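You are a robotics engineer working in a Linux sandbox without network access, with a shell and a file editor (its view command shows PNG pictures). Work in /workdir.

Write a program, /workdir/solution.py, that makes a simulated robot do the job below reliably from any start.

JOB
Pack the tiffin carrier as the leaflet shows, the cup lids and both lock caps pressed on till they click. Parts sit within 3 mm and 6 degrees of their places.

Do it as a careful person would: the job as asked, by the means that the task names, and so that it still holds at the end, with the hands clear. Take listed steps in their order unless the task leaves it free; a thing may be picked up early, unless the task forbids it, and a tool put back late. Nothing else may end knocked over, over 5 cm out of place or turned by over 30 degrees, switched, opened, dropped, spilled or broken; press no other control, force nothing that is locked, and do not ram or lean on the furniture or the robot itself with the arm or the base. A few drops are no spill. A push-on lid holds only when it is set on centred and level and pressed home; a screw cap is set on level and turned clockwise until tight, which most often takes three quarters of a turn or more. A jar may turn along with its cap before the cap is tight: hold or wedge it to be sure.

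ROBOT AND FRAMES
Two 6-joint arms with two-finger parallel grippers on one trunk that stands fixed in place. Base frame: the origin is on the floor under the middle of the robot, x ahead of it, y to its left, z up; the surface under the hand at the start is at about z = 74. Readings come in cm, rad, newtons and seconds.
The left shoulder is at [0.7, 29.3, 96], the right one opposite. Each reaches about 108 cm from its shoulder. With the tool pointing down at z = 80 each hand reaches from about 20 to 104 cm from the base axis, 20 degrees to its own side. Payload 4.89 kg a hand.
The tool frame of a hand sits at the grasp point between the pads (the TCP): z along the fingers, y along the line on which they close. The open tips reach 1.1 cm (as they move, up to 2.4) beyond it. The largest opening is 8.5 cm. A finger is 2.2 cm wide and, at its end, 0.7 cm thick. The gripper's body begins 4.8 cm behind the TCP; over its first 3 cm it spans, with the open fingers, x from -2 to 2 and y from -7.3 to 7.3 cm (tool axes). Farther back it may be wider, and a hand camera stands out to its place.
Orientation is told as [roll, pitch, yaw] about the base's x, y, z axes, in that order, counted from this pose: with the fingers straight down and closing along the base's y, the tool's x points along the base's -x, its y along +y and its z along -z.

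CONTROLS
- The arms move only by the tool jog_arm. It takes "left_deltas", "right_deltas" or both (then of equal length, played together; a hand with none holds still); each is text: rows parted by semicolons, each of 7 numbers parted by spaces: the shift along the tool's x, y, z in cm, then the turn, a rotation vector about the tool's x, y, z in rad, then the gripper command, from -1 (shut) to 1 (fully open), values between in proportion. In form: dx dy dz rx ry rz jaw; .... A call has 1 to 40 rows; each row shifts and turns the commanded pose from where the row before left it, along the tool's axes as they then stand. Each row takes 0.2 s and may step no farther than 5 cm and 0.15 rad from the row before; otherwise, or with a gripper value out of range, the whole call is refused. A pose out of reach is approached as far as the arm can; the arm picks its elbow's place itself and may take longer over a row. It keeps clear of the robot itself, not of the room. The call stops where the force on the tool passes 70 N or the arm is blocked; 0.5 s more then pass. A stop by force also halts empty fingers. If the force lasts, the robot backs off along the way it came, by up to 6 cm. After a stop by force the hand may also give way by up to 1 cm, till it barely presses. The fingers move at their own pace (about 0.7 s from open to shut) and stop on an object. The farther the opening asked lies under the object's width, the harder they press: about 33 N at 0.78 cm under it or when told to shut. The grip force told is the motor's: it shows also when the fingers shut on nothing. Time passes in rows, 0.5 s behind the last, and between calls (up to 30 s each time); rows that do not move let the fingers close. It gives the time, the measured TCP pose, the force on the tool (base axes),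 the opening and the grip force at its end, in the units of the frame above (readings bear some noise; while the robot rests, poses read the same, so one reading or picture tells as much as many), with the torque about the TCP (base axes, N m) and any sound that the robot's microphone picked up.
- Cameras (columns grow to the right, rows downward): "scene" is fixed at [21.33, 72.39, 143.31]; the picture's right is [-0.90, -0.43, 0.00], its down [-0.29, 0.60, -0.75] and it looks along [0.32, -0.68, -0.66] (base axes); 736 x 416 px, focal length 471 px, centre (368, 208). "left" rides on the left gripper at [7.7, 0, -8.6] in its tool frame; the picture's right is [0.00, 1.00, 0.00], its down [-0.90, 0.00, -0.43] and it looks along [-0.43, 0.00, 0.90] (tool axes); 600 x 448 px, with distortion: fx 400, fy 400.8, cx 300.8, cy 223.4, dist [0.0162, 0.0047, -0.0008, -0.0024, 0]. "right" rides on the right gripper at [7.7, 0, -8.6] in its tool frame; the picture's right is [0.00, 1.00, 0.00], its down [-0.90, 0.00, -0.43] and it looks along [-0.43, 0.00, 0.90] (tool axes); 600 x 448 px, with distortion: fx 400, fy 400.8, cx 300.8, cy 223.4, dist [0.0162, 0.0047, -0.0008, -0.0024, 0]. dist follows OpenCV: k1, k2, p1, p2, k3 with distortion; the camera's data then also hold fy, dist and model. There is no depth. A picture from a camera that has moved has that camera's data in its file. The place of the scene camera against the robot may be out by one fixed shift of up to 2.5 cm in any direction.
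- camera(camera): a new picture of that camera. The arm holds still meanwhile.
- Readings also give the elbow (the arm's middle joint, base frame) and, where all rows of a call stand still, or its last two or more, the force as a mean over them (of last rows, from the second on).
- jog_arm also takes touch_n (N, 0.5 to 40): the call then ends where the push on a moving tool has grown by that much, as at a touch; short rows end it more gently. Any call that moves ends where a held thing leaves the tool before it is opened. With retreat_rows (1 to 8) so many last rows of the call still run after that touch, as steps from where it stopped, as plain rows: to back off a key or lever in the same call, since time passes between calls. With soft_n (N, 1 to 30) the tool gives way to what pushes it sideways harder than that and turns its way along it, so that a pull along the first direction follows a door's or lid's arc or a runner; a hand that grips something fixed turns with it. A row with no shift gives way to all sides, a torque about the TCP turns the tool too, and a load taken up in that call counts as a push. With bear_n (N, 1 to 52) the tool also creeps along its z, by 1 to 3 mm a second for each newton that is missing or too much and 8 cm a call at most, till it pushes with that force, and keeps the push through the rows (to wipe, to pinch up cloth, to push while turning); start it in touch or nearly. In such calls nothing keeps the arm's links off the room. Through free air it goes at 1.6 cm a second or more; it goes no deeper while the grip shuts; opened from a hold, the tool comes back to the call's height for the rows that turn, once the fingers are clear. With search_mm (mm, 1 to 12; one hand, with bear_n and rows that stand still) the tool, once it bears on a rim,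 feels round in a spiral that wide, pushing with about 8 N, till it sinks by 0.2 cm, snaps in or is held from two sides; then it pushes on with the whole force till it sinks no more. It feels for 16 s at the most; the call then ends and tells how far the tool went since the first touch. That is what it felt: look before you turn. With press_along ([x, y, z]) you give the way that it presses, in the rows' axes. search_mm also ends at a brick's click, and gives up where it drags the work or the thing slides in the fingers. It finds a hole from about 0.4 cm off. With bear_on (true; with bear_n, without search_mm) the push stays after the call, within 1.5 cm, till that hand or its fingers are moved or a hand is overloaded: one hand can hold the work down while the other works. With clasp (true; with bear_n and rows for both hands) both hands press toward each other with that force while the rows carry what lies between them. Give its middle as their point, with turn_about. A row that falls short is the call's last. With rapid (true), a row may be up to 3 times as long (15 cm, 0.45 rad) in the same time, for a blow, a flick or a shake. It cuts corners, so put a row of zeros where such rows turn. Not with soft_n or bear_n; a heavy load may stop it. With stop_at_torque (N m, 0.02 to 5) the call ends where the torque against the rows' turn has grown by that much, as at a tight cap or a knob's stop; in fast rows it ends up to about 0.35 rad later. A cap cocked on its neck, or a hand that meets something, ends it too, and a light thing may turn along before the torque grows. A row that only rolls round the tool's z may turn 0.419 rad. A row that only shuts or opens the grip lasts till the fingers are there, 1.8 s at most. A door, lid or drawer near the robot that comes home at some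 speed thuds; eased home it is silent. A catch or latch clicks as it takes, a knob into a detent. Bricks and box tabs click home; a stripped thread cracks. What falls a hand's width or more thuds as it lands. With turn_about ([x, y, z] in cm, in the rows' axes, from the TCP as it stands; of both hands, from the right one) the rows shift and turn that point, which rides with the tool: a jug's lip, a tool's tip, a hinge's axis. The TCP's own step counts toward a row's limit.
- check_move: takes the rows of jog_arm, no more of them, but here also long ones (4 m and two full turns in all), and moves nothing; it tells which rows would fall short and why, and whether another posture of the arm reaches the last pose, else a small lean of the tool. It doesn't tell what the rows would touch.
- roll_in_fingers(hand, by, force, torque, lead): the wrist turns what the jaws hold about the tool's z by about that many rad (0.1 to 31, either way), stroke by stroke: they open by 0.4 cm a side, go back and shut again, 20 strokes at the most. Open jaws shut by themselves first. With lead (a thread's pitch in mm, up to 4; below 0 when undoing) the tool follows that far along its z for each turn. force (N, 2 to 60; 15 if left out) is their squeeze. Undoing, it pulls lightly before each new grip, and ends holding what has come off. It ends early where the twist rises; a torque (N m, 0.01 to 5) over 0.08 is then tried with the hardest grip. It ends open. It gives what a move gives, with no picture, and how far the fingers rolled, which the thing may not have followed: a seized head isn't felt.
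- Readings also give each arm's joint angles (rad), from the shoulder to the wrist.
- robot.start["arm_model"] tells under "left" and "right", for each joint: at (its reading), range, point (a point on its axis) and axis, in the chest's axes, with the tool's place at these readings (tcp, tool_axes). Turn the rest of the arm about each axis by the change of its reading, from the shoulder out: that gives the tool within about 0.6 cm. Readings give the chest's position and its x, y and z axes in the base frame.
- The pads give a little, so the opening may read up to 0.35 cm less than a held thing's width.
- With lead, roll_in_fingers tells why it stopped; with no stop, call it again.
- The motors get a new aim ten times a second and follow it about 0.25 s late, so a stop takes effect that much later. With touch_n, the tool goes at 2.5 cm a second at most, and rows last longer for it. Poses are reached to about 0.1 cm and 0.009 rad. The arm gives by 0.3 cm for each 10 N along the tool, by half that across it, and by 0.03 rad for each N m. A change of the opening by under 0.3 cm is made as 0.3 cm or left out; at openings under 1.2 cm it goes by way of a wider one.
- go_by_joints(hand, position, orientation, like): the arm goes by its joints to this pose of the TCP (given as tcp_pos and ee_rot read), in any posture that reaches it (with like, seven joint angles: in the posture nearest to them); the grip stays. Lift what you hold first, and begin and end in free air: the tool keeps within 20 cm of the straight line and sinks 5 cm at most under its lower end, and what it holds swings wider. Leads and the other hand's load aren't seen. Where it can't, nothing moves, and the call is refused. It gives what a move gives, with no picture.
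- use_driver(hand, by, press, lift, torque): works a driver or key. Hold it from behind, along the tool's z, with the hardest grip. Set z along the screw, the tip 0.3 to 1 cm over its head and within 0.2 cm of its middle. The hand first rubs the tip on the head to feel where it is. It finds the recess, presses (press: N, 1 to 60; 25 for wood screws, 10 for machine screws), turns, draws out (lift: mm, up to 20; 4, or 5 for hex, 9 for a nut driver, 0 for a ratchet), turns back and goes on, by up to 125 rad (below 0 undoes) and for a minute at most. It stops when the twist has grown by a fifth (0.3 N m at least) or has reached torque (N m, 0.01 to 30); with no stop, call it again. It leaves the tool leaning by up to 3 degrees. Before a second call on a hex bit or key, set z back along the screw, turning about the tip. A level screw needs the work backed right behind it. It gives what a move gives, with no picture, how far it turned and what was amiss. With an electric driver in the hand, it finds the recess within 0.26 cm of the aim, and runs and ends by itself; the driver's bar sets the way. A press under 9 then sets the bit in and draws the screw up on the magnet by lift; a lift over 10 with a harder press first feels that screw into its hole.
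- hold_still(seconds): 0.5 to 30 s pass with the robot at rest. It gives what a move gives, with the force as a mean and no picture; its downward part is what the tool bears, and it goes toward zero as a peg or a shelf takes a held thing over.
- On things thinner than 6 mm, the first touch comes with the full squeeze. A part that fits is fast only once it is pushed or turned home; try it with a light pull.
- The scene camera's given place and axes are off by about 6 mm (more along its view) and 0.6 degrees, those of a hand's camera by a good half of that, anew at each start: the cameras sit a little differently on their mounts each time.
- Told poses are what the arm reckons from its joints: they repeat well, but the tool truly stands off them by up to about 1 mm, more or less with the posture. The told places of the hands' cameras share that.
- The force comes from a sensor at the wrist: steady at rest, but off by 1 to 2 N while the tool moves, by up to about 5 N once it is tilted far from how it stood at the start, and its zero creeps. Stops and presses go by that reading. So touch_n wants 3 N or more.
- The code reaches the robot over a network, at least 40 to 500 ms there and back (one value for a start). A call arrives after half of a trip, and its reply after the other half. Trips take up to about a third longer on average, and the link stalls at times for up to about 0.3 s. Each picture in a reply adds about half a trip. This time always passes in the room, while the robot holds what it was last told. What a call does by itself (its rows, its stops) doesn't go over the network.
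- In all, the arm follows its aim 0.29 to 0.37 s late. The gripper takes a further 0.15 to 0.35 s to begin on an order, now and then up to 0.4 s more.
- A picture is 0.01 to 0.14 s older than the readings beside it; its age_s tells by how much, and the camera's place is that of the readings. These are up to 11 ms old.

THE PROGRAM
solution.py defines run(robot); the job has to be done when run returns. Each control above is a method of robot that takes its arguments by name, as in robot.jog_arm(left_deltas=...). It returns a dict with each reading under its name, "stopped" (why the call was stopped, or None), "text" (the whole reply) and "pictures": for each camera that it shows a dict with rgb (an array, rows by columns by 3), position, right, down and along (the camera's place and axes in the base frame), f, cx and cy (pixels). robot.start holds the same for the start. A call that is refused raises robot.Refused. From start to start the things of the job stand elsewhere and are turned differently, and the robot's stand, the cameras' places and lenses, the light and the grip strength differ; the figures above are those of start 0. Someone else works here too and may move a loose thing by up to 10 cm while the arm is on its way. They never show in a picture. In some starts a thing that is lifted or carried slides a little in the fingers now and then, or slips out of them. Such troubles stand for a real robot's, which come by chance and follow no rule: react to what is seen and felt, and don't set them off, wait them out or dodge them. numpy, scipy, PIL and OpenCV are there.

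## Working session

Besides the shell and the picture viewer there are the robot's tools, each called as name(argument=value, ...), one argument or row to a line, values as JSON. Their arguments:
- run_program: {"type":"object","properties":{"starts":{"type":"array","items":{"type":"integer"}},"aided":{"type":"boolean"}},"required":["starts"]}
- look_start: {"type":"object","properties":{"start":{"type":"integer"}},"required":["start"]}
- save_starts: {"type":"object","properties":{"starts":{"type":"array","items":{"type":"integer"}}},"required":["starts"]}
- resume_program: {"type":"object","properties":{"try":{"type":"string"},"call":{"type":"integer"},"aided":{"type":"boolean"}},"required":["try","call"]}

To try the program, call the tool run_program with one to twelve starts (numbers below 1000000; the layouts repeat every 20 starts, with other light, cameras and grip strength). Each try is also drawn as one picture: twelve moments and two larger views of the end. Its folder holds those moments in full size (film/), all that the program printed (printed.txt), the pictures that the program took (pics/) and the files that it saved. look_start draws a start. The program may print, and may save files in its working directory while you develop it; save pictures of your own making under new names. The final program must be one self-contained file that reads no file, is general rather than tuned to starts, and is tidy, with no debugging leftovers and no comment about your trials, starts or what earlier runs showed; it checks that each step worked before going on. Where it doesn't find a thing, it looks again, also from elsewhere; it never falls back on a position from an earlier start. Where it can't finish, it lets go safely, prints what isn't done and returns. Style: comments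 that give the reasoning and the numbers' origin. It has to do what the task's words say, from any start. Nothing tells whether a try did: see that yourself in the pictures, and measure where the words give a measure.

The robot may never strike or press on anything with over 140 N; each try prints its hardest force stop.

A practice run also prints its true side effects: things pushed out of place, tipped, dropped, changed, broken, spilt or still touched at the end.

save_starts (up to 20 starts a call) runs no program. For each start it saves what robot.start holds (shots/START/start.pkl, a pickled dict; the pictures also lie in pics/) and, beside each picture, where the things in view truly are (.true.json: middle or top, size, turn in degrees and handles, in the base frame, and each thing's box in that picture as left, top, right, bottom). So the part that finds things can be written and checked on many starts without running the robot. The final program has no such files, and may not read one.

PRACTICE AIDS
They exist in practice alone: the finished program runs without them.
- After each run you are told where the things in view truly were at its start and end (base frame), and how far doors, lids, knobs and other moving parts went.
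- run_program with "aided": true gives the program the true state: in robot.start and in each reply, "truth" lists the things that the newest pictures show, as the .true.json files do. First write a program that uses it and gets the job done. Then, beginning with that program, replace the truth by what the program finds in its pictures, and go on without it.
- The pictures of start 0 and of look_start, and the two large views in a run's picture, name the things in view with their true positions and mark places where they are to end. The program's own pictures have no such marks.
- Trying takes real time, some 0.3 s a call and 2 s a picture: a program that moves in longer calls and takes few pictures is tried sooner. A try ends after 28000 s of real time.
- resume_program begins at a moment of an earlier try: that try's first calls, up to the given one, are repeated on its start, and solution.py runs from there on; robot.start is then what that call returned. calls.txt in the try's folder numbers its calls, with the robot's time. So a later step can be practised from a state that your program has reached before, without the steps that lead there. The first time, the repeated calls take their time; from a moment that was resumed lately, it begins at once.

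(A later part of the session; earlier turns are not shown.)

run_program(
  starts=[200,201,202,203,204,205,206,207],
  aided=true,
)

```text
start 200: the program ran to its end; ended at 2400 s after 1008 calls; force stops 0; side effects: tf vadai1 on the floor; picture: runs/032_start200/film.png
truly, at the start (base frame, cm): tiffin frame middle [69.5, -9.5, 84.4], turned -90.0 degrees; green tiffin tier middle [75.8, 35.0, 77.6], turned -22.0 degrees; cream tiffin tier middle [73.5, 9.0, 77.6], turned 0.0 degrees; pink tiffin tier middle [73.5, -28.0, 77.6], turned 0.0 degrees; dhal cup middle [60.5, 30.0, 76.5], turned -90.0 degrees; dhal cup middle [60.5, 21.5, 76.5], turned -90.0 degrees; roti parcel middle [57.5, 7.3, 76.6], turned 105.0 degrees; roti parcel middle [58.1, 43.8, 75.6], turned -123.0 degrees; vadai fritter middle [47.4, -25.7, 75.1], turned -90.0 degrees; vadai fritter middle [48.3, -41.0, 75.6], turned 12.0 degrees; vadai fritter middle [54.8, -25.1, 76.1], turned 36.0 degrees; vadai fritter middle [56.0, -40.7, 76.1], turned 155.0 degrees; tiffin cover middle [74.5, -45.3, 76.6], turned -90.0 degrees; tiffin handle middle [54.5, -9.5, 78.8], turned -90.0 degrees; orange cup lid middle [53.3, 30.0, 75.8], turned -90.0 degrees; orange cup lid middle [53.3, 21.0, 75.8], turned -90.0 degrees
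truly, at the end (base frame, cm): 
Giving up: the vadai could not be packed. Not packed: vadai, cover, ha

start 201: the program ran to its end; ended at 1242 s after 348 calls; force stops 0; side effects: none; picture: runs/032_start201/film.png
truly, at the start (base frame, cm): tiffin frame middle [69.5, -4.5, 84.4], turned -90.0 degrees; green tiffin tier middle [80.8, 37.7, 77.6], turned -51.0 degrees; cream tiffin tier middle [72.2, 15.2, 77.6], turned 96.0 degrees; pink tiffin tier middle [73.5, -23.0, 77.6], turned 0.0 degrees; dhal cup middle [57.7, 38.9, 76.5], turned -170.0 degrees; dhal cup middle [52.8, 10.5, 76.5], turned 168.0 degrees; roti parcel middle [52.3, 21.7, 76.6], turned -180.0 degrees; roti parcel middle [60.7, 14.0, 76.6], turned -90.0 degrees; vadai fritter middle [56.3, -45.7, 76.1], turned -61.0 degrees; vadai fritter middle [58.7, -30.0, 76.1], turned -88.0 degrees; vadai fritter middle [60.2, -20.5, 76.1], turned -90.0 degrees; vadai fritter middle [82.5, -11.3, 76.1], turned -109.0 degrees; tiffin cover middle [74.5, -40.3, 76.6], turned -90.0 degrees; tiffin handle middle [54.5, -4.5, 78.8], turned -90.0 degrees; orange cup lid middle [49.3, 38.2, 75.4], turned -41.0 degrees; orange cup lid middle [52.9, 28.6, 75.8], turned 83.0 degrees
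truly, at the end (base frame, cm): tiffin frame middle [69.5, -4.5, 84.4], turned -90.0 degrees; green tiffin tier middle [69.4, -4.4, 78.9], turned -90.0 degrees; cream tiffin tier middle [72.2, 15.2, 77.6], turned 96.0 degrees; pink tiffin tier middle [73.5, -23.0, 77.6], turned 0.0 degrees; dhal cup middle [58.9, 69.9, 75.5], turned 163.0 degrees; dhal cup middle [72.6, -4.5, 78.3], turned 111.0 degrees; roti parcel middle [52.3, 21.7, 76.6], turned -180.0 degrees; roti parcel middle [60.7, 14.0, 76.6], turned -90.0 degrees; vadai fritter middle [56.3, -45.7, 76.1], turned -61.0 degrees; vadai fritter middle [58.7, -30.0, 76.1], turned -88.0 degrees; vadai fritter middle [60.2, -20.5, 76.1], turned -90.0 degrees; vadai fritter middle [82.5, -11.3, 76.1], turned -109.0 degrees; tiffin cover middle [74.5, -40.3, 76.6], turned -90.0 degrees; tiffin handle middle [54.5, -4.5, 78.8], turned -90.0 degrees; orange cup lid middle [49.3, 38.2, 75.4], turned -41.0 degrees; orange cup lid middle [52.9, 28.6, 75.8], turned 83.0 degrees
Giving up: the dhal cup could not be packed. Not packed: dhal cup, cup

start 202: the program ran to its end; ended at 1822 s after 845 calls; force stops 0; side effects: none; picture: runs/032_start202/film.png
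truly, at the start (base frame, cm): tiffin frame middle [82.5, -7.8, 84.4], turned 173.0 degrees; green tiffin tier middle [90.2, 35.2, 77.5], turned -89.0 degrees; cream tiffin tier middle [88.5, 9.0, 77.6], turned 0.0 degrees; pink tiffin tier middle [88.5, -28.0, 77.6], turned 0.0 degrees; dhal cup middle [76.6, 33.3, 76.5], turned 26.0 degrees; dhal cup middle [77.2, 21.0, 76.5], turned 116.0 degrees; roti parcel middle [66.7, 6.0, 76.6], turned 57.0 degrees; roti parcel middle [75.7, 9.0, 76.6], turned -90.0 degrees; vadai fritter middle [68.0, -25.5, 76.1], turned -90.0 degrees; vadai fritter middle [73.9, -25.8, 76.1], turned 89.0 degrees; vadai fritter middle [96.7, -48.2, 76.1], turned -55.0 degrees; vadai fritter middle [67.9, -49.5, 76.1], turned 77.0 degrees; tiffin cover middle [84.7, -44.4, 76.6], turned 90.0 degrees; tiffin handle middle [69.5, -9.5, 78.8], turned -90.0 degrees; orange cup lid middle [64.3, 39.3, 74.8], turned 166.0 degrees; orange cup lid middle [68.0, 24.0, 75.8], turned 170.0 degrees
truly, at the end (base frame, cm): tiffin frame middle [82.5, -7.8, 84.4], turned 173.0 degrees; green tiffin tier middle [82.5, -7.8, 78.9], turned 174.0 degrees; cream tiffin tier middle [88.5, 9.0, 77.6], turned 0.0 degrees; pink tiffin tier middle [88.5, -28.0, 77.6], turned 0.0 degrees; dhal cup middle [82.1, -10.8, 79.1], turned -150.0 degrees; dhal cup middle [67.9, 16.3, 76.5], turned 159.0 degrees; roti parcel middle [66.7, 6.0, 76.6], turned 57.0 degrees; roti parcel middle [75.7, 9.0, 76.6], turned -90.0 degrees; vadai fritter middle [68.0, -25.5, 76.1], turned -90.0 degrees; vadai fritter middle [73.9, -25.8, 76.1], turned 89.0 degrees; vadai fritter middle [96.7, -48.2, 76.1], turned -55.0 degrees; vadai fritter middle [67.9, -49.5, 76.1], turned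 77.0 degrees; tiffin cover middle [84.7, -44.4, 76.6], turned 90.0 degrees; tiffin handle middle [69.5, -9.5, 78.8], turned -90.0 degrees; orange cup lid middle [64.3, 39.3, 74.8], turned 166.0 degrees; orange cup lid middle [68.0, 24.0, 75.8], turned 170.0 degrees
Giving up: the dhal cup could not be packed. Not packed: dhal cup, dha

start 203: the program ran to its end; ended at 2257 s after 878 calls; force stops 0; side effects: none; picture: runs/032_start203/film.png
truly, at the start (base frame, cm): tiffin frame middle [82.7, -12.4, 84.4], turned -10.0 degrees; green tiffin tier middle [83.5, 26.0, 77.6], turned 0.0 degrees; cream tiffin tier middle [83.5, 9.0, 77.6], turned 0.0 degrees; pink tiffin tier middle [84.8, -29.7, 77.6], turned 178.0 degrees; dhal cup middle [79.8, 40.8, 75.5], turned -54.0 degrees; dhal cup middle [70.5, 21.5, 76.5], turned -90.0 degrees; roti parcel middle [60.0, 10.8, 76.6], turned -54.0 degrees; roti parcel middle [69.8, 7.4, 76.6], turned 79.0 degrees; vadai fritter middle [62.1, -43.9, 76.1], turned -31.0 degrees; vadai fritter middle [61.5, -51.5, 76.1], turned 105.0 degrees; vadai fritter middle [70.2, -25.5, 76.1], turned -90.0 degrees; vadai fritter middle [73.4, -41.5, 76.1], turned -154.0 degrees; tiffin cover middle [84.5, -45.3, 76.6], turned -90.0 degrees; tiffin handle middle [64.5, -9.5, 78.8], turned -90.0 degrees; orange cup lid middle [63.3, 30.0, 75.8], turned -90.0 degrees; orange cup lid middle [63.3, 21.0, 75.8], turned -90.0 degrees
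truly, at the end (base frame, cm): tiffin frame middle [82.7, -12.4, 84.4], turned -10.0 degrees; green tiffin tier middle [82.8, -12.2, 78.9], turned -10.0 degrees; cream tiffin tier middle [82.7, -12.2, 83.6], turned -10.0 degrees; pink tiffin tier middle [82.7, -12.5, 88.5], turned 169.0 degrees; dhal cup middle [82.2, -15.5, 78.3], turned -28.0 degrees; roti parcel middle [82.3, -14.8, 83.1], turned -11.0 degrees; vadai fritter middle [85.8, -10.4, 87.4], turned 25.0 degrees; vadai fritter middle [84.9, -15.4, 87.6], turned 50.0 degrees; vadai fritter middle [80.5, -9.2, 87.4], turned -149.0 degrees; vadai fritter middle [79.7, -14.5, 87.5], turned -101.0 degrees; tiffin cover middle [84.0, -35.4, 76.6], turned 77.0 degrees; tiffin handle middle [64.5, -9.5, 78.8], turned -90.0 degrees; brass lock cap middle [74.9, -52.2, 75.8], turned 113.0 degrees; brass lock cap middle [70.4, -50.3, 75.8], turned -10.0 degrees
Giving up: the cover could not be packed. Not packed: cover, handle, l

start 204: the program ran to its end; ended at 1317 s after 485 calls; force stops 0; side effects: none; picture: runs/032_start204/film.png
truly, at the start (base frame, cm): tiffin frame middle [77.5, -6.1, 84.4], turned -10.0 degrees; green tiffin tier middle [86.5, 33.4, 77.6], turned 140.0 degrees; cream tiffin tier middle [83.5, 14.0, 77.6], turned 0.0 degrees; pink tiffin tier middle [83.5, -23.0, 77.6], turned 0.0 degrees; dhal cup middle [70.5, 35.0, 76.5], turned -90.0 degrees; dhal cup middle [69.9, 47.1, 75.5], turned 106.0 degrees; roti parcel middle [64.0, 17.1, 76.6], turned 83.0 degrees; roti parcel middle [70.7, 14.0, 76.6], turned -90.0 degrees; vadai fritter middle [58.5, -2.0, 75.7], turned -136.0 degrees; vadai fritter middle [57.4, -40.2, 75.1], turned 92.0 degrees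; vadai fritter middle [60.5, -20.7, 76.1], turned -113.0 degrees; vadai fritter middle [58.4, -30.2, 75.7], turned -71.0 degrees; tiffin cover middle [84.5, -40.3, 76.6], turned -90.0 degrees; tiffin handle middle [64.5, -4.5, 78.8], turned -90.0 degrees; orange cup lid middle [58.5, 34.4, 75.5], turned 177.0 degrees; orange cup lid middle [68.5, 27.9, 75.8], turned 176.0 degrees
truly, at the end (base frame, cm): tiffin frame middle [77.5, -6.1, 84.4], turned -10.0 degrees; green tiffin tier middle [77.5, -6.2, 78.9], turned 170.0 degrees; cream tiffin tier middle [80.2, 3.5, 81.6], turned -8.0 degrees; pink tiffin tier middle [83.5, -23.0, 77.6], turned 0.0 degrees; roti parcel middle [64.0, 17.1, 76.6], turned 83.0 degrees; roti parcel middle [70.7, 14.0, 76.6], turned -90.0 degrees; vadai fritter middle [58.5, -2.0, 75.7], turned -136.0 degrees; vadai fritter middle [57.4, -40.2, 75.1], turned 92.0 degrees; vadai fritter middle [60.5, -20.7, 76.1], turned -113.0 degrees; vadai fritter middle [58.4, -30.2, 75.7], turned -71.0 degrees; tiffin cover middle [84.5, -40.3, 76.6], turned -90.0 degrees; tiffin handle middle [64.5, -4.5, 78.8], turned -90.0 degrees; orange cup lid middle [76.9, -9.4, 79.6], turned 72.0 degrees; orange cup lid middle [78.0, -2.9, 79.6], turned 70.0 degrees; brass lock cap middle [74.9, -36.8, 75.8], turned 153.0 degrees; brass lock cap middle [72.1, -45.8, 75.8], turned -54.0 degrees
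Giving up: the cream tier could not be packed. Not packed: cream tier,

start 205: the program ran to its end; ended at 369 s after 150 calls; force stops 0; side effects: tf cup0 on the floor; picture: runs/032_start205/film.png
truly, at the start (base frame, cm): tiffin frame middle [70.0, 3.5, 84.4], turned -89.0 degrees; green tiffin tier middle [78.1, 45.7, 77.6], turned -85.0 degrees; cream tiffin tier middle [73.6, 22.1, 77.6], turned 1.0 degrees; pink tiffin tier middle [74.5, -14.9, 77.6], turned 1.0 degrees; dhal cup middle [48.2, 43.5, 76.3], turned -5.0 degrees; dhal cup middle [51.7, 21.0, 76.5], turned 141.0 degrees; roti parcel middle [48.8, 11.2, 76.3], turned 83.0 degrees; roti parcel middle [60.9, 23.1, 76.6], turned -92.0 degrees; vadai fritter middle [53.0, -14.1, 76.1], turned -162.0 degrees; vadai fritter middle [50.9, -28.8, 76.1], turned 103.0 degrees; vadai fritter middle [61.1, -12.8, 76.1], turned -89.0 degrees; vadai fritter middle [61.4, -25.1, 76.1], turned -73.0 degrees; tiffin cover middle [75.9, -32.2, 76.6], turned -89.0 degrees; tiffin handle middle [55.0, 3.1, 78.8], turned -89.0 degrees; orange cup lid middle [65.5, 34.6, 75.8], turned 93.0 degrees; orange cup lid middle [49.8, 31.6, 75.8], turned -168.0 degrees
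truly, at the end (base frame, cm): tiffin frame middle [71.9, 3.2, 84.4], turned -109.0 degrees; green tiffin tier middle [72.0, 3.2, 78.9], turned 71.0 degrees; cream tiffin tier middle [73.6, 22.1, 77.6], turned 1.0 degrees; pink tiffin tier middle [74.5, -14.9, 77.6], turned 1.0 degrees; dhal cup middle [64.2, 14.1, 76.5], turned 61.0 degrees; roti parcel middle [48.8, 11.2, 76.3], turned 83.0 degrees; roti parcel middle [60.9, 23.1, 76.6], turned -92.0 degrees; vadai fritter middle [53.0, -14.1, 76.1], turned -162.0 degrees; vadai fritter middle [50.9, -28.8, 76.1], turned 103.0 degrees; vadai fritter middle [61.1, -12.8, 76.1], turned -89.0 degrees; vadai fritter middle [61.4, -25.1, 76.1], turned -73.0 degrees; tiffin cover middle [75.9, -32.2, 76.6], turned -89.0 degrees; tiffin handle middle [55.0, 3.1, 78.8], turned -88.0 degrees; orange cup lid middle [65.5, 34.6, 75.8], turned 93.0 degrees; orange cup lid middle [49.8, 31.6, 75.8], turned -168.0 degrees; brass lock cap middle [50.3, -5.5, 75.8], turned 71.0 degrees
Giving up: the dhal cup could not be packed. Not packed: dhal cup, dha
Not parked: the right hand finds no free way.

start 206: the program ran to its end; ended at 1376 s after 288 calls; force stops 0; side effects: none; picture: runs/032_start206/film.png
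truly, at the start (base frame, cm): tiffin frame middle [79.5, 5.5, 84.4], turned -90.0 degrees; green tiffin tier middle [85.5, 43.6, 77.6], turned 53.0 degrees; cream tiffin tier middle [83.5, 24.0, 77.6], turned 0.0 degrees; pink tiffin tier middle [83.5, -13.0, 77.6], turned 0.0 degrees; dhal cup middle [63.4, 33.7, 76.5], turned 6.0 degrees; dhal cup middle [70.5, 36.5, 76.5], turned -90.0 degrees; roti parcel middle [63.5, 24.0, 76.6], turned -90.0 degrees; roti parcel middle [70.7, 24.0, 76.6], turned -90.0 degrees; vadai fritter middle [58.3, -23.2, 75.6], turned -86.0 degrees; vadai fritter middle [60.2, -33.2, 76.1], turned 160.0 degrees; vadai fritter middle [59.8, 6.3, 76.1], turned -96.0 degrees; vadai fritter middle [57.4, -4.3, 75.1], turned 37.0 degrees; tiffin cover middle [84.5, -30.3, 76.6], turned -90.0 degrees; tiffin handle middle [64.5, 5.5, 78.8], turned -90.0 degrees; orange cup lid middle [67.5, 48.4, 75.8], turned 85.0 degrees; orange cup lid middle [66.1, 58.1, 74.8], turned 83.0 degrees
truly, at the end (base frame, cm): tiffin frame middle [79.6, 5.4, 84.4], turned -89.0 degrees; green tiffin tier middle [79.7, 5.4, 78.9], turned -89.0 degrees; cream tiffin tier middle [83.5, 24.0, 77.6], turned 0.0 degrees; pink tiffin tier middle [83.5, -13.0, 77.6], turned 0.0 degrees; dhal cup middle [76.4, 5.3, 78.3], turned -90.0 degrees; roti parcel middle [63.5, 24.0, 76.6], turned -90.0 degrees; roti parcel middle [70.7, 24.0, 76.6], turned -90.0 degrees; vadai fritter middle [58.3, -23.2, 75.6], turned -86.0 degrees; vadai fritter middle [60.2, -33.2, 76.1], turned 160.0 degrees; vadai fritter middle [59.8, 6.3, 76.1], turned -96.0 degrees; vadai fritter middle [57.4, -4.3, 75.1], turned 37.0 degrees; tiffin cover middle [84.5, -30.3, 76.6], turned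 -90.0 degrees; tiffin handle middle [64.5, 5.5, 78.8], turned -90.0 degrees; orange cup lid middle [83.0, 5.4, 79.6], turned 66.0 degrees; orange cup lid middle [76.1, 4.8, 80.1], turned 66.0 degrees; brass lock cap middle [56.6, -9.7, 74.8], turned -24.0 degrees
Giving up: the cup lid could not be packed. Not packed: cup lid, cream

start 207: the program ran to its end; ended at 1824 s after 661 calls; force stops 0; side effects: none; picture: runs/032_start207/film.png
truly, at the start (base frame, cm): tiffin frame middle [75.1, -3.9, 84.4], turned -89.0 degrees; green tiffin tier middle [78.4, 31.7, 77.6], turned 1.0 degrees; cream tiffin tier middle [82.2, 16.0, 77.6], turned -3.0 degrees; pink tiffin tier middle [79.4, -22.3, 77.6], turned 1.0 degrees; dhal cup middle [65.3, 35.4, 76.5], turned -89.0 degrees; dhal cup middle [65.5, 26.9, 76.5], turned -89.0 degrees; roti parcel middle [55.7, 15.7, 76.6], turned 36.0 degrees; roti parcel middle [66.8, 16.8, 76.6], turned -138.0 degrees; vadai fritter middle [53.6, -1.6, 75.6], turned -64.0 degrees; vadai fritter middle [56.5, -32.6, 76.1], turned -84.0 degrees; vadai fritter middle [59.0, -24.2, 76.1], turned 171.0 degrees; vadai fritter middle [66.2, -27.5, 76.1], turned -89.0 degrees; tiffin cover middle [80.7, -39.6, 76.6], turned -89.0 degrees; tiffin handle middle [60.1, -4.2, 78.8], turned -89.0 degrees; orange cup lid middle [56.3, 41.0, 75.4], turned 161.0 degrees; orange cup lid middle [54.8, 25.8, 75.8], turned -66.0 degrees
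truly, at the end (base frame, cm): tiffin frame middle [75.1, -3.9, 84.4], turned -89.0 degrees; green tiffin tier middle [75.1, -4.0, 78.9], turned 91.0 degrees; cream tiffin tier middle [75.1, -4.0, 83.6], turned -89.0 degrees; pink tiffin tier middle [75.1, -4.0, 88.3], turned -89.0 degrees; tiffin cover middle [75.1, -4.0, 92.0], turned -70.0 degrees; tiffin handle middle [75.1, -4.0, 94.2], turned -89.0 degrees; brass lock cap middle [75.0, 4.1, 93.6], turned 149.0 degrees; brass lock cap middle [75.2, -11.9, 93.6], turned -87.0 degrees
The tiffin carrier is packed.
```

```bash
cd /workdir; cat lg.sh; for s in 200 201 202 203 204 205 206 207; do echo "#### $s"; grep -E "=== DROP|! attempt" runs/032_start$s/log.txt | cut -c1-130 | awk '{k=$0; sub(/^\[[^]]*\]/,"",k); if(k==p){n++} else {if(n>0)print "   x"n; n=0; print}; p=k} END{if(n>0)print "   x"n}' | head -40; done
```

```text
#!/bin/sh
# lg.sh run start from to
awk -v a=$3 -v b=$4 '{n=substr($1,2)+0} n>=a && n<=b' /workdir/runs/$1_start$2/log.txt | sed -e 's/the force on the tool changed by as much as was asked; the *c* *o*/touch /' -e "s/jog {'touch_n': 4.0} stopped in //" -e 's/ hand)//' -e 's/  */ /g' -e 's/\[ /[/g' -e 's/ \]/]/g' -e 's/ None tcp/ tcp/' -e 's/the commanded pose is now the measured one//' | cut -c1-${5:-170}
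#### 200
[121 311s]   ! attempt the green tier does not go into its place
   x2
[529 1391s] === DROP pink tier at [ 71.05 -23.84 100.38] from frame [-13.36 -10.44  25.3 ]
[536 1405s]   ! attempt (test) pink tier dropped
[758 1843s] === DROP vadai at [ 49.05 -38.79  94.49] from frame [-30.62   9.54  19.42]
[851 2034s]   ! attempt a vadai is nowhere to be seen
   x2
#### 201
[68 203s] === DROP green tier at [69.51 -4.5  96.72] from frame [ 0.   0.  21.8]
[75 219s]   ! attempt (test) green tier dropped
[97 285s] === DROP dhal cup at [72.88 -4.61 95.49] from frame [ 0.   -3.29 20.5 ]
[104 300s]   ! attempt (test) dhal cup dropped
[126 372s] === DROP dhal cup at [57.65 38.89 95.43] from frame [43.35 11.62 20.5 ]
[141 403s]   ! attempt the dhal cup was not where it was expected
   x1
[219 608s]   ! attempt the dhal cup is no longer under the hand
[287 778s]   ! attempt the dhal cup was not where it was expected
   x1
[307 839s]   ! attempt no hand can bring the dhal cup to its place
   x10
#### 202
[93 290s] === DROP dhal cup at [ 82.02 -10.97  95.47] from frame [-0.   -3.29 20.5 ]
[108 334s]   ! attempt the dhal cup was not where it was expected
[140 414s]   ! attempt the dhal cup slipped out of the fingers
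[205 532s]   ! attempt the dhal cup does not go into its place
[246 622s]   ! attempt the dhal cup is not seen in the fingers
[311 742s]   ! attempt the dhal cup does not go into its place
[352 832s]   ! attempt the dhal cup is not seen in the fingers
[417 950s]   ! attempt the dhal cup does not go into its place
[448 1025s]   ! attempt the dhal cup is not seen in the fingers
[513 1145s]   ! attempt the dhal cup does not go into its place
[544 1223s]   ! attempt the dhal cup is not seen in the fingers
[609 1344s]   ! attempt the dhal cup does not go into its place
   x2
[807 1726s]   ! attempt the dhal cup is not seen in the fingers
   x1
#### 203
[125 369s] === DROP dhal cup at [79.68 40.13 85.7 ] from frame [ 12.97 -50.89  10.73]
[140 399s]   ! attempt the dhal cup was not where it was expected
[147 418s]   ! attempt the dhal cup is no longer under the hand
[159 443s]   ! attempt the dhal cup was not where it was expected
[311 897s] === DROP roti parcel at [69.87  7.46 90.82] from frame [ 16.54 -17.    15.8 ]
[318 910s]   ! attempt (test) roti parcel dropped
[359 1018s] === DROP roti parcel at [73.33  1.36 98.69] from frame [ 11.93 -11.72  23.7 ]
[366 1030s]   ! attempt (test) roti parcel dropped
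[407 1142s] === DROP pink tier at [ 82.91 -12.34  96.85] from frame [ 0.   0.  21.8]
[414 1155s]   ! attempt (test) pink tier dropped
[607 1572s] === DROP cover at [ 83.41 -23.27 100.62] from frame [-2.76 10.42 25.45]
[622 1602s]   ! attempt the cover was not where it was expected
[639 1644s]   ! attempt the fingers did not get hold of the cover
   x14
#### 204
[115 329s] === DROP dhal cup at [76.92 -9.25 95.45] from frame [-0.    3.29 20.5 ]
[122 340s]   ! attempt (test) dhal cup dropped
[149 424s] === DROP cup lid at [78.01 -2.74 94.56] from frame [-0.01 -3.31 19.6 ]
[157 445s]   ! attempt (test) cup lid dropped
[193 554s] === DROP cup lid at [76.94 -9.23 94.6 ] from frame [ 0.01  3.28 19.6 ]
[200 566s]   ! attempt (test) cup lid dropped
[236 671s] === DROP cream tier at [ 79.72   1.37 100.29] from frame [-0.98 -7.65 25.3 ]
[328 891s]   ! attempt a cream tier is nowhere to be seen
   x2
#### 205
[92 242s] === DROP dhal cup at [62.57  8.58 95.35] from frame [ 5.18  7.35 20.5 ]
[107 274s]   ! attempt the dhal cup was not where it was expected
[150 369s]   ! attempt the carrier is not seen under the hand
[150 369s]   ! attempt the right hand finds no free way
   x13
#### 206
[70 198s] === DROP green tier at [79.54  5.52 96.78] from frame [-0.   0.  21.8]
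[77 212s]   ! attempt (test) green tier dropped
[100 285s] === DROP dhal cup at [82.89  5.41 95.45] from frame [ 0.   -3.29 20.5 ]
[108 306s]   ! attempt (test) dhal cup dropped
[154 437s] === DROP cup lid at [82.96  5.43 94.67] from frame [-0.   -3.29 19.6 ]
[161 455s]   ! attempt (test) cup lid dropped
[191 534s] === DROP cup lid at [76.48  5.32 94.62] from frame [-0.04  3.22 19.6 ]
[198 553s]   ! attempt (test) cup lid dropped
[203 573s]   ! attempt no hand can bring the cup lid to its place
   x14
#### 207
[91 276s] === DROP dhal cup at [78.36 -3.86 95.44] from frame [ 0.   -3.29 20.5 ]
[99 298s]   ! attempt (test) dhal cup dropped
[150 466s] === DROP cup lid at [78.36 -3.9  94.56] from frame [-0.02 -3.33 19.6 ]
[157 483s]   ! attempt (test) cup lid dropped
[193 595s] === DROP cup lid at [56.33 41.04 92.47] from frame [45.4  17.67 17.49]
[200 607s]   ! attempt (test) cup lid dropped
[278 842s] === DROP roti parcel at [77.61 -3.81 95.2 ] from frame [ 0.  -2.5 20.2]
[285 855s]   ! attempt (test) roti parcel dropped
[461 1267s] === DROP vadai at [77.3  -1.8  98.16] from frame [ 2.05 -2.22 23.1 ]
[468 1280s]   ! attempt (test) vadai dropped
```

```bash
cd /workdir; ./lg.sh 032 200 55 135 190 | head -70
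```

```text
[55 138s] carrier sc 0.01 n 172 d [0. 0. 0.] 0.0 err[7.79 -0.19 -0.05] tilt 0/0 dyaw 0.1
[59 146s] carrier sc 0.81 n 172 d [-0. -0.01 -0.08] 0.1 err[0.01 -0.09 -0.05] tilt 0/0 dyaw 0.0
[63 158s] measure green tier [75.81 35.04 77.53] sc 0.96 tilt 9 err[0.01 0.04 -0.07] tilt 9/9 dyaw 0.6
[63 158s] carry left cost 1.4 g0.0 pick 1.0/2.64 put 0.4/2.64 lean 9,0 to [61.71 -9.49 76.2]
[70 178s] picked w 0.44 gf 32.5
[72 187s] hold [-0.1 0.03 0.04][0. -0. 0.2] sc 0.80 was err[-0.06 -0.08 -0.05] tilt 1/1 dyaw 0.4 now err[-0.03 -0.18 -0.09] tilt 1/1 dyaw 0.2
[72 187s] carrier sc 0.67 n 37 d [-0.04 0.06 -0.] -0.1 err[-0.03 -0.03 -0.05] tilt 0/0 dyaw -0.1
[75 197s] jog {'touch_n': 6.0} stopped in row 17 (left: touch tcp [68.4, -9.25, 86.67] F [0.0, 0.4, -0.1] w 0.44
[75 197s] left 5.77
[78 204s] hold [-0.01 -0.05 0.1][-0. -0. 0.1] sc 0.76 was err[-0.05 -0.21 -0.1] tilt 1/2 dyaw -0.2 now err[-0.11 -0.22 -0.21] tilt 1/2 dyaw -0.2
[78 204s] carrier sc 0.78 n 40 d [-0.02 0.01 -0.] -0.1 err[-0.05 -0.02 -0.05] tilt 0/0 dyaw -0.2
[81 215s] jog {'touch_n': 6.0} stopped in row 17 (left: touch tcp [68.39, -9.22, 86.55] F [0.2, 0.1, 0.3] w 0.44
[81 215s] left 5.56
[84 222s] hold [-0.02 -0.03 0.05][-0. 0. -0.] sc 0.77 was err[-0.09 -0.19 -0.21] tilt 1/2 dyaw -0.2 now err[-0.12 -0.22 -0.27] tilt 1/2 dyaw -0.1
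[84 222s] carrier sc 0.78 n 40 d [-0.05 0.01 -0.] -0.1 err[-0.09 -0.11 -0.05] tilt 0/0 dyaw -0.2
[86 227s] row 14 (left: touch tcp [68.68, -9.18, 94.93] F [-1.3, 0.2, -1.8] w 0.44
[86 227s] left 1.06
[89 231s] hold [0. 0.04 -0.08][0. -0. -0.1] sc 0.60 was err[-0.16 -0.19 -0.29] tilt 0/1 dyaw -0.1 now err[-0.12 -0.19 -0.21] tilt 0/1 dyaw 0.0
[89 231s] carrier sc 0.71 n 41 d [0.04 -0.01 -0.] 0.2 err[-0.16 -0.02 -0.05] tilt 0/0 dyaw -1.1
[92 242s] jog {'touch_n': 6.0} stopped in row 17 (left: touch tcp [68.32, -9.34, 86.72] F [2.9, 0.0, -1.1] w 0.44
[92 242s] left 5.73
[95 249s] hold [0.06 0.08 -0.18][-0.6 -1.2 -0.4] sc 0.77 was err[-0.07 -0.11 -0.24] tilt 1/1 dyaw -0.5 now err[0.01 -0.05 -0.06] tilt 2/1 dyaw -0.1
[95 249s] carrier sc 0.76 n 40 d [-0.06 -0.02 -0.] -0.1 err[-0.12 -0.04 -0.05] tilt 0/0 dyaw -0.2
[97 253s] row 13 (left: touch tcp [68.35, -9.19, 94.64] F [0.5, -1.7, -1.4] w 0.44
[97 253s] left 1.11
[100 258s] hold [0. 0.01 -0.02][0. -0. -0.1] sc 0.72 was err[0.01 -0.05 -0.01] tilt 0/0 dyaw -0.0 now err[0.02 -0.05 0.01] tilt 0/0 dyaw 0.1
[100 258s] carrier sc 0.84 n 40 d [-0.03 -0.01 -0.] -0.2 err[-0.15 -0.05 -0.05] tilt 0/0 dyaw -0.4
[102 263s] row 14 (left: touch tcp [68.32, -9.77, 94.55] F [1.1, 1.0, -2.9] w 0.44
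[102 263s] left 1.06
[105 268s] hold [0.03 0.02 -0.04][-0. 0. 0.] sc 0.75 was err[-0.03 -0.06 0.01] tilt 0/0 dyaw 0.5 now err[-0.01 -0.03 0.05] tilt 0/0 dyaw 0.5
[105 268s] carrier sc 0.72 n 40 d [0.1 -0.06 -0.] -0.4 err[-0.04 -0.01 -0.05] tilt 0/0 dyaw 0.2
[107 272s] row 11 (left: touch tcp [68.19, -9.43, 94.94] F [1.1, 0.1, -1.3] w 0.44
[107 272s] left 1.46
[110 276s] hold [-0.04 -0.03 0.05][0. -0. -0.1] sc 0.75 was err[-0.02 -0.08 -0.04] tilt 0/0 dyaw -0.0 now err[-0.05 -0.11 -0.09] tilt 0/0 dyaw 0.1
[110 276s] carrier sc 0.78 n 41 d [-0.02 -0. -0.] -0.1 err[-0.06 -0.02 -0.05] tilt 0/0 dyaw 0.1
[113 287s] jog {'touch_n': 6.0} stopped in row 17 (left: touch tcp [68.49, -9.64, 86.39] F [0.5, -0.1, 0.0] w 0.44
[113 287s] left 5.66
[114 292s] unload
[114 292s] put_down
[116 300s] hold [-0.03 -0.05 0.09][0. 0. 0.2] sc 0.83 was err[0.13 -0.09 -0.08] tilt 9/9 dyaw 0.6 now err[0.13 -0.16 -0.16] tilt 9/9 dyaw 0.4
[118 306s] row 21 (left: touch tcp [78.43, 41.55, 78.73] F [-0.3, -0.1, -2.0] w 0.44
[118 306s] left 0.20
[121 311s] ! carry the green tier does not go into its place
[121 311s] ! attempt the green tier does not go into its place
[121 311s] ATTEMPT green tier [0. 0. 1.3]
[121 311s] find_carrier
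[125 322s] carrier sc 0.85 n 172 d [0.16 0.06 0.11] -0.2 err[-0. -0.06 0.06] tilt 0/0 dyaw -0.1
[129 332s] measure green tier [75.82 35.03 77.53] sc 0.95 tilt 9 err[0.02 0.03 -0.07] tilt 9/9 dyaw 0.3
[129 332s] carry left cost 1.7 g0.0 pick 0.9/2.64 put 0.8/2.64 lean 9,0 to [61.8 -9.46 76.31]
```

```bash
cd /workdir; cat tools/ov.py; echo; cat tools/lib.py; cat tools/t8.py
```

```text
# ov.py run:start:call ...   overlays of load and carrier (and all parts with 'a')
exec(open('/workdir/tools/lib.py').read())
ims=[]
for a in sys.argv[1:]:
    run,n,c,*f=a.split(':');r=min(recs(run,int(n)),key=lambda r:abs(r['n']-int(c)));s=load(r);b=s.bench;items=[]
    if r['load']:
        k=KN[r['load']];P=s.tool@r['hold'];im=overlay(s,[(k,P)],text=f"{n}:{r['n']}");s.rgb=im[:,:,::-1];s.hide(moved(P,k.body))
    if f: items=[(p.kind,p.pose) for p in b.parts if p.seat is None and Match(s,p.kind,p.pose,3).enough_shown]
    elif b.packed:
        C=Carrier(b.packed);items=[(C,fit(C,b.frame.pose,[s],spread(0.15,0.15,0,0,0,0.7))[0])]
    ims.append(overlay(s,items,text='               ' if r['load'] else f"{n}:{r['n']}"))
sheet(ims,3)

import sys,glob,pickle,time,os
import numpy as np, cv2
np.set_printoptions(suppress=True,precision=2,linewidth=200)
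for _f in sorted(glob.glob('/workdir/src/*.py')): exec(compile(open(_f).read(),_f,'exec'))
class FakeRobot:
    def __init__(s,n): s.start=pickle.load(open(f'/workdir/shots/{n%20}/start.pkl','rb'))
def mkshot(arm,picture,reply):
    arm.reply=reply;arm.aim=told_camera(picture)@inverse(arm.mount);s=Shot(picture,arm);s.rgb=picture['rgb'];return s
def survey_of(n):
    f=glob.glob(f'/workdir/runs/01[01]_start{n}/survey.pkl')[0];r=FakeRobot(n);arms={h:Arm(r,h) for h in('left','right')}
    return arms,[mkshot(arms[d['side']],d['picture'],d['reply']) for d in pickle.load(open(f,'rb'))]
def draw(shot,kind,place,S=450,reach=3,half=None,text=''):
    m=Match(shot,kind,place,reach);uv=shot.project(m.points) if len(m.points) else shot.project(moved(place,kind.body))
    c=(uv.min(0)+uv.max(0))/2;h=half or (uv.max(0)-uv.min(0)).max()/2+10;k=S/2/h
    M=np.array([[k,0,S/2-k*c[0]],[0,k,S/2-k*c[1]]]);im=cv2.warpAffine(shot.rgb[:,:,::-1],M,(S,S),flags=cv2.INTER_CUBIC)
    for p,f,o in zip(uv,m.found,m.offset): cv2.circle(im,tuple(np.round((M@[*p,1])*16).astype(int)),24,(255,255,0) if f and abs(o)<1.5 else (0,0,255),-1,cv2.LINE_AA,4)
    cv2.putText(im,f'{text} {kind.name} {agreement([m]):.2f}',(3,14),0,.5,(0,255,255));return im
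def sheet(ims,cols,out='/workdir/out/m1.png'):
    ims=list(ims)
    while len(ims)%cols: ims.append(ims[0]*0)
    cv2.imwrite(out,np.vstack([np.hstack(ims[i:i+cols]) for i in range(0,len(ims),cols)]))
TN={'frame':'frame','green tier':'green','cream tier':'cream','pink tier':'pink','dhal cup':'dhal','cup lid':'lid','roti parcel':'roti','vadai':'vadai','cover':'cover','handle':'handle','lock cap':'cap'}
_he=pickle.load(open('/workdir/out/he2.pkl','rb'));_r0=FakeRobot(0);ARMS0={h:Arm(_r0,h) for h in('left','right')}
for _h in ARMS0:
    ARMS0[_h].correction=twist(_he[_h]);ARMS0[_h].mount=pose(Rotation.from_euler('ZXY',[90,-25.52,0],degrees=True).as_matrix(),[7.71,0,-8.58])
def old(f):
    f=glob.glob(f'/workdir/runs/00*_start0/{f}.pkl')[-1];d=pickle.load(open(f,'rb'))
    h=d.get('hand') or ('left' if any(k in f for k in ('cream','green','cups','roti')) else 'right')
    return mkshot(ARMS0[h],d,d.get('reply') if 'hand' in d else {h+'_gripper_width':8.53})
def looks_of(n,run='012'):
    d=pickle.load(open(glob.glob(f'/workdir/runs/{run}_start{n}/looks.pkl')[0],'rb'));r=FakeRobot(n);arms={h:Arm(r,h) for h in('left','right')}
    for h,(m,c) in d['arms'].items(): arms[h].mount,arms[h].correction=m,c
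    K={k.name:k for k in KINDS}
    for l in d['looks']:
        l['kind']=K[l['kind']];l['truth']=[t for s in l['shots'] for t in (s['truth'] or [])];l['shots']=[mkshot(arms[s['side']],s['picture'],s['reply']) for s in l['shots']]
    return d
import json
from PIL import Image
KN={k.name:k for k in KINDS}
def recs(run,n):
    d=pickle.load(open(f'/workdir/runs/{run}_start{n}/rec.pkl','rb'))
    fs=sorted((f[:-5] for f in glob.glob(f'/workdir/runs/{run}_start{n}/pics/*.json') if 'true' not in f and not os.path.basename(f).startswith('000_')),key=lambda f:int(os.path.basename(f).split('_')[0]))
    if len(fs)!=len(d['rec']): print('pics',len(fs),'recs',len(d['rec']))
    for r,f in zip(d['rec'],fs+[None]*999): r.update(file=f,dir=f'/workdir/runs/{run}_start{n}',start=n,board=d['board'],leaflet=d['leaflet'])
    return d['rec']
def load(r):
    f=r['file'];p=json.load(open(f+'.json'));p['rgb']=np.array(Image.open(f+'.png').convert('RGB'))
    T=r['told'];p.update(position=T[:3,3],right=T[:3,0],down=T[:3,1],along=T[:3,2])
    b=Packer(FakeRobot(r['start']));a=b.arms[r['side']=='right'];a.mount,a.correction=r['mount'],r['correction'];b.board.pose=r['board'];b.leaflet=[Part(Leaflet(),l) for l in r['leaflet']]
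    for k,P,seat in r['parts']: q=Part(KN[k],P);q.seat=seat;b.parts.append(q)
    b.packed=[b.parts[i] for i in r['packed']]
    s=mkshot(a,p,{r['side']+'_gripper_width':r['width']});s.bench=b;return s
def overlay(shot,items,reach=3,text=''):
    im=shot.rgb[:,:,::-1].copy();t=text
    for kind,place in items:
        m=Match(shot,kind,place,reach);t+=f' {agreement([m]):.2f}'
        if len(m.points):
            for p,f,o in zip(shot.project(m.points),m.found,m.offset): cv2.circle(im,tuple(np.round(p*16).astype(int)),24,(255,255,0) if f and abs(o)<1.5 else (0,0,255),-1,cv2.LINE_AA,4)
    cv2.putText(im,t,(3,18),0,.6,(0,255,255),2);return im
exec(open('/workdir/tools/lib.py').read())
run,n=sys.argv[1],int(sys.argv[2]);a,b=int(sys.argv[3]),int(sys.argv[4])
ims=[]
for r in recs(run,n):
    if a<=r['n']<=b:
        s=load(r);im=s.rgb[:,:,::-1].copy();cv2.putText(im,f"{r['n']} {r['where'][-2:]}",(3,18),0,.6,(0,255,255),2);ims.append(im)
        print(r['n'],r['side'],r['width'],s.tool[:3,3],[(t['name'],np.round(t['centre'],2),t['tilt']) for t in r['truth'] if len(sys.argv)>5 and sys.argv[5] in t['name']])
sheet(ims[:9],3)
```

```bash
cd /workdir; export OMP_NUM_THREADS=1 OPENBLAS_NUM_THREADS=1; grep -E "stopped in row|left [0-9]" runs/032_start200/log.txt | sed -n 1,4p | cut -c1-330; ./lg.sh 032 200 130 330 150 | grep -E "carry|touch|left [0-9]|sits|picked|!" | head -60; python tools/t8.py 032 200 72 78 green; cat runs/032_start200/calls.txt | sed -n 73,77p | cut -c1-300
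```

```text
[75 197s]    jog {'touch_n': 6.0} stopped in row 17 (left hand): the force on the tool changed by as much as was asked; the  None tcp [68.4, -9.25, 86.67] F [0.0, 0.4, -0.1] w 0.44
[75 197s]    left 5.77
[81 215s]    jog {'touch_n': 6.0} stopped in row 17 (left hand): the force on the tool changed by as much as was asked; the  None tcp [68.39, -9.22, 86.55] F [0.2, 0.1, 0.3] w 0.44
[81 215s]    left 5.56
[136 351s] picked w 0.44 gf 32.0
[141 371s] jog {'touch_n': 6.0} stopped in row 17 (left: touch tcp [68.53, -9.81, 86.74] F [1.0, 0.7, 0.6] w 0.44
[141 371s] left 5.44
[151 392s] jog {'touch_n': 6.0} stopped in row 17 (left: touch tcp [68.5, -9.79, 86.55] F [0.4, -0.5, 0.3] w 0.44
[151 392s] left 5.49
[157 409s] jog {'touch_n': 6.0} stopped in row 17 (left: touch tcp [68.71, -9.64, 86.53] F [-1.2, -0.3, 0.7] w 0.44
[157 409s] left 5.50
[162 421s] row 12 (left: touch tcp [68.38, -9.97, 95.16] F [1.4, 0.9, -1.6] w 0.44
[162 421s] left 1.33
[168 436s] jog {'touch_n': 6.0} stopped in row 17 (left: touch tcp [68.7, -9.55, 86.67] F [-0.7, -1.7, 0.0] w 0.44
[168 436s] left 5.59
[173 449s] row 15 (left: touch tcp [68.61, -10.0, 94.89] F [-0.5, 0.7, -2.2] w 0.44
[173 449s] left 0.97
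[178 458s] row 12 (left: touch tcp [68.39, -9.58, 95.12] F [1.3, -0.2, -1.3] w 0.44
[178 458s] left 1.25
[184 473s] jog {'touch_n': 6.0} stopped in row 18 (left: touch tcp [68.82, -9.81, 86.42] F [0.4, 0.2, 0.5] w 0.44
[184 473s] left 5.35
[189 494s] row 20 (left: touch tcp [73.36, 29.37, 81.02] F [-0.5, 0.0, -1.6] w 0.44
[189 494s] left 0.39
[192 500s] ! carry the green tier does not go into its place
[192 500s] ! attempt the green tier does not go into its place
[200 519s] carry left cost 2.0 g0.8 pick 0.9/2.64 put 0.3/2.64 lean 9,0 to [61.99 -9.53 76.3]
[207 537s] picked w 0.41 gf 32.1
[212 557s] jog {'touch_n': 6.0} stopped in row 17 (left: touch tcp [68.48, -7.98, 86.74] F [0.5, -0.5, -1.4] w 0.41
[212 557s] left 5.68
[218 574s] jog {'touch_n': 6.0} stopped in row 18 (left: touch tcp [68.54, -8.06, 86.48] F [0.8, 0.6, 0.1] w 0.41
[218 574s] left 5.38
[225 588s] row 15 (left: touch tcp [68.85, -8.08, 94.98] F [-1.0, -0.7, -1.0] w 0.41
[225 588s] left 0.97
[230 598s] row 14 (left: touch tcp [68.3, -8.38, 95.05] F [0.6, 0.1, -0.2] w 0.41
[230 598s] left 1.14
[236 612s] jog {'touch_n': 6.0} stopped in row 16 (left: touch tcp [68.47, -8.01, 86.8] F [1.9, -0.6, -0.6] w 0.41
[236 612s] left 5.94
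[241 624s] row 14 (left: touch tcp [68.46, -8.55, 94.97] F [1.1, 0.6, -1.3] w 0.41
[241 624s] left 1.05
[246 634s] row 12 (left: touch tcp [68.25, -8.14, 95.17] F [0.3, -0.3, -1.0] w 0.41
[246 634s] left 1.30
[251 643s] row 13 (left: touch tcp [68.71, -8.48, 94.89] F [-0.2, 0.9, -2.5] w 0.41
[251 643s] left 1.10
[256 661s] row 21 (left: touch tcp [77.04, 41.98, 78.85] F [-0.2, 0.2, -2.2] w 0.41
[256 661s] left 0.35
[259 667s] ! carry the green tier does not go into its place
[259 667s] ! attempt the green tier does not go into its place
[267 687s] carry left cost 2.2 g0.8 pick 1.0/2.64 put 0.5/2.64 lean 9,0 to [61.99 -9.5 76.3]
[274 705s] picked w 0.44 gf 32.5
[279 724s] jog {'touch_n': 6.0} stopped in row 17 (left: touch tcp [68.38, -11.54, 86.52] F [0.3, -0.3, -0.5] w 0.44
[279 724s] left 5.47
[285 742s] jog {'touch_n': 6.0} stopped in row 18 (left: touch tcp [68.35, -11.49, 86.45] F [0.3, -0.7, -0.3] w 0.44
[285 742s] left 5.42
[291 760s] jog {'touch_n': 6.0} stopped in row 17 (left: touch tcp [68.49, -11.5, 86.34] F [0.2, -0.3, 0.5] w 0.44
[291 760s] left 5.31
[297 777s] jog {'touch_n': 6.0} stopped in row 17 (left: touch tcp [68.18, -11.72, 86.69] F [3.1, 0.3, -0.6] w 0.44
[297 777s] left 5.65
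[303 794s] jog {'touch_n': 6.0} stopped in row 16 (left: touch tcp [68.18, -11.32, 86.83] F [1.3, -1.9, -1.3] w 0.41
[303 794s] left 5.79
[309 812s] jog {'touch_n': 6.0} stopped in row 17 (left: touch tcp [68.09, -11.78, 86.77] F [0.8, 0.8, -1.2] w 0.44
[309 812s] left 5.70
[314 824s] row 11 (left: touch tcp [67.82, -11.51, 95.13] F [0.0, 0.0, -2.2] w 0.41
[314 824s] left 1.36
[320 842s] jog {'touch_n': 6.0} stopped in row 34 (left: touch tcp [68.27, -11.67, 81.29] F [-0.6, 0.6, -1.1] w 0.41
72 left 0.44 [68.52 -9.41 99.05] [('green tiffin tier', array([61.8, -9.4, 96.8]), 1)]
78 left 0.44 [68.37 -9.31 98.93] [('green tiffin tier', array([61.7, -9.2, 96.6]), 2)]
73 188.4 s jog_arm
74 193.4 s jog_arm
75 197.4 s jog_arm
76 202.8 s jog_arm
77 204.2 s jog_arm
```

```bash
cd /workdir; ls runs | sed 's/_start.*//' | uniq -c | tr '\n' ' '; echo; for d in runs/0{18,19,20,21,22,24,25,26,27,28,29,30}_start*; do [ -f $d/log.txt ] || continue; grep -q "DROP" $d/log.txt && continue; grep -E "left the tool|left the|! attempt.*(not in the fingers)" $d/log.txt | head -5 | while read l; do n=$(echo "$l" | sed 's/^\[\([0-9]*\).*/\1/'); k=$(awk -v a=$n '{n=substr($1,2)+0} n<=a && /ATTEMPT/{k=$4" "$5} END{print k}' $d/log.txt); m=$(awk -v a=$n '{n=substr($1,2)+0} n>a && /measure/{print; exit}' $d/log.txt | sed 's/.*measure//; s/err.*\] tilt/T/' | cut -c1-70); echo "${d#runs/} $n $k $(echo "$l" | grep -o 'tcp \[[^]]*\]') ->$m | $(tail -1 $d/printed.txt | cut -c1-22)"; done; done
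```

```text
      1 002       1 003       1 004       1 005       1 006       1 007       1 008       1 009       4 010       8 011       6 012       6 013       1 014       1 015       1 016       1 017       4 018       8 019      12 020       1 021       1 022       6 023      12 024       8 030       8 031       8 032 
018_start13 616 lock cap tcp [61.08, -3.1, 82.63] -> lock cap None | Giving up: the lock ca
018_start13 644 lock cap tcp [73.17, -27.86, 99.11] -> lock cap None | Giving up: the lock ca
018_start8 578 cover [ tcp [82.47, -39.09, 102.77] -> cover [ 82.04 -34.32  76.71] sc 0.99 tilt 0 T 0/0 | Giving up: the cover c
019_start11 139 cup lid tcp [57.0, 30.3, 99.64] -> cup lid None | Giving up: the cup lid
019_start9 89 dhal cup tcp [65.57, 49.94, 83.5] -> dhal cup [65.39 50.31 76.48] sc 0.98 tilt 0 T 0/0 | The tiffin carrier is 
019_start9 432 vadai [ tcp [60.52, -27.38, 77.84] -> vadai [78.31 10.63 87.22] sc 0.82 tilt 0 T 0/0 | The tiffin carrier is 
020_start11 375 vadai [-2.61 tcp [62.89, -37.25, 77.91] -> vadai [66.96 -7.1  87.32] sc 0.82 tilt 0 T 0/0 | Giving up: the lock ca
020_start2 501 cover [ tcp [83.56, -22.58, 102.65] -> cover None | The tiffin carrier is 
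020_start2 527 cover [ tcp [84.05, -27.08, 82.37] -> cover [ 83.97 -27.23  76.74] sc 0.98 tilt 0 T 0/0 | The tiffin carrier is 
020_start2 549 cover [ tcp [84.06, -27.06, 83.74] -> cover [ 83.99 -27.31  76.75] sc 0.98 tilt 0 T 0/0 | The tiffin carrier is 
020_start4 390 vadai [-2.61 tcp [60.14, -20.91, 77.95] -> vadai [85.83 -8.86 87.33] sc 0.85 tilt 0 T 0/0 | The tiffin carrier is 
020_start7 90 dhal cup tcp [65.33, 35.5, 95.46] -> dhal cup None | Giving up: the dhal cu
024_start11 616 lock cap tcp [54.73, -2.87, 82.69] -> lock cap None | The tiffin carrier is 
024_start11 654 lock cap tcp [62.24, -19.98, 81.0] -> lock cap [ 62.03 -18.91  75.82] sc 0.96 tilt 12  | The tiffin carrier is 
024_start11 726 lock cap tcp [56.77, 1.06, 89.91] -> lock cap None | The tiffin carrier is 
024_start14 340 vadai [-2.61  -> vadai [ 59.62 -13.77  76.14] sc 0.93 tilt 0 T 0/0 | The tiffin carrier is 
024_start14 632 lock cap tcp [61.68, 0.78, 97.38] -> lock cap None | The tiffin carrier is 
024_start15 412 vadai [ tcp [72.7, -36.45, 77.78] -> vadai [82.11 -1.8  87.11] sc 0.82 tilt 21 T 21/0 | The tiffin carrier is 
024_start15 480 vadai [  -> vadai [ 58.56 -29.17  75.59] sc 0.94 tilt 34 T 34/33 | The tiffin carrier is 
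024_start25 531 cover [ tcp [75.82, -32.17, 82.09] -> cover [ 75.74 -32.11  76.62] sc 0.98 tilt 0 T 0/0 | The tiffin carrier is 
024_start39 170 cup lid tcp [68.02, 10.44, 82.69] -> cup lid [46.26 54.34 75.37] sc 0.92 tilt 16 T 16/15 | The tiffin carrier is 
024_start40 115 dhal cup tcp [60.52, 21.39, 83.56] -> dhal cup [60.55 20.94 76.46] sc 0.98 tilt 0 T 0/0 | The tiffin carrier is 
024_start40 597 lock cap tcp [60.39, -53.37, 82.41] -> lock cap None | The tiffin carrier is 
024_start40 628 lock cap tcp [61.04, -50.44, 94.82] -> lock cap None | The tiffin carrier is 
024_start7 829 lock cap tcp [54.79, -18.61, 104.43] -> lock cap None | Giving up: the lock ca
030_start11 141 dhal cup tcp [61.26, 36.17, 82.62] -> dhal cup [61.28 36.42 76.52] sc 0.98 tilt 0 T 0/0 | The tiffin carrier is 
030_start11 275 roti parcel tcp [50.66, 9.91, 83.73] -> roti parcel [50.74  9.97 76.62] sc 0.89 tilt 0 T 0/0 dyaw -0.1 | The tiffin carrier is 
030_start11 607 lock cap tcp [62.2, -20.05, 103.1] -> lock cap None | The tiffin carrier is 
030_start167 469 vadai [ tcp [53.19, -1.53, 77.23] -> vadai [72.47 -1.36 87.34] sc 0.82 tilt 0 T 0/0 | The tiffin carrier is 
030_start18 95 dhal cup tcp [77.88, 10.59, 87.08] -> dhal cup None | The tiffin carrier is 
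030_start18 638 lock cap tcp [69.09, -17.33, 103.45] -> lock cap None | The tiffin carrier is 
030_start192 68 green tier tcp [69.5, 1.58, 99.17] -> green tier [71.95 -4.64 78.88] sc 0.95 tilt 0 T 0/0 dyaw -0.5 | Giving up: the green t
030_start7 67 green tier tcp [68.27, -3.99, 99.12] -> green tier [75.13 -3.98 78.82] sc 0.88 tilt 0 T 0/0 dyaw -0.2 | Giving up: the green t
```

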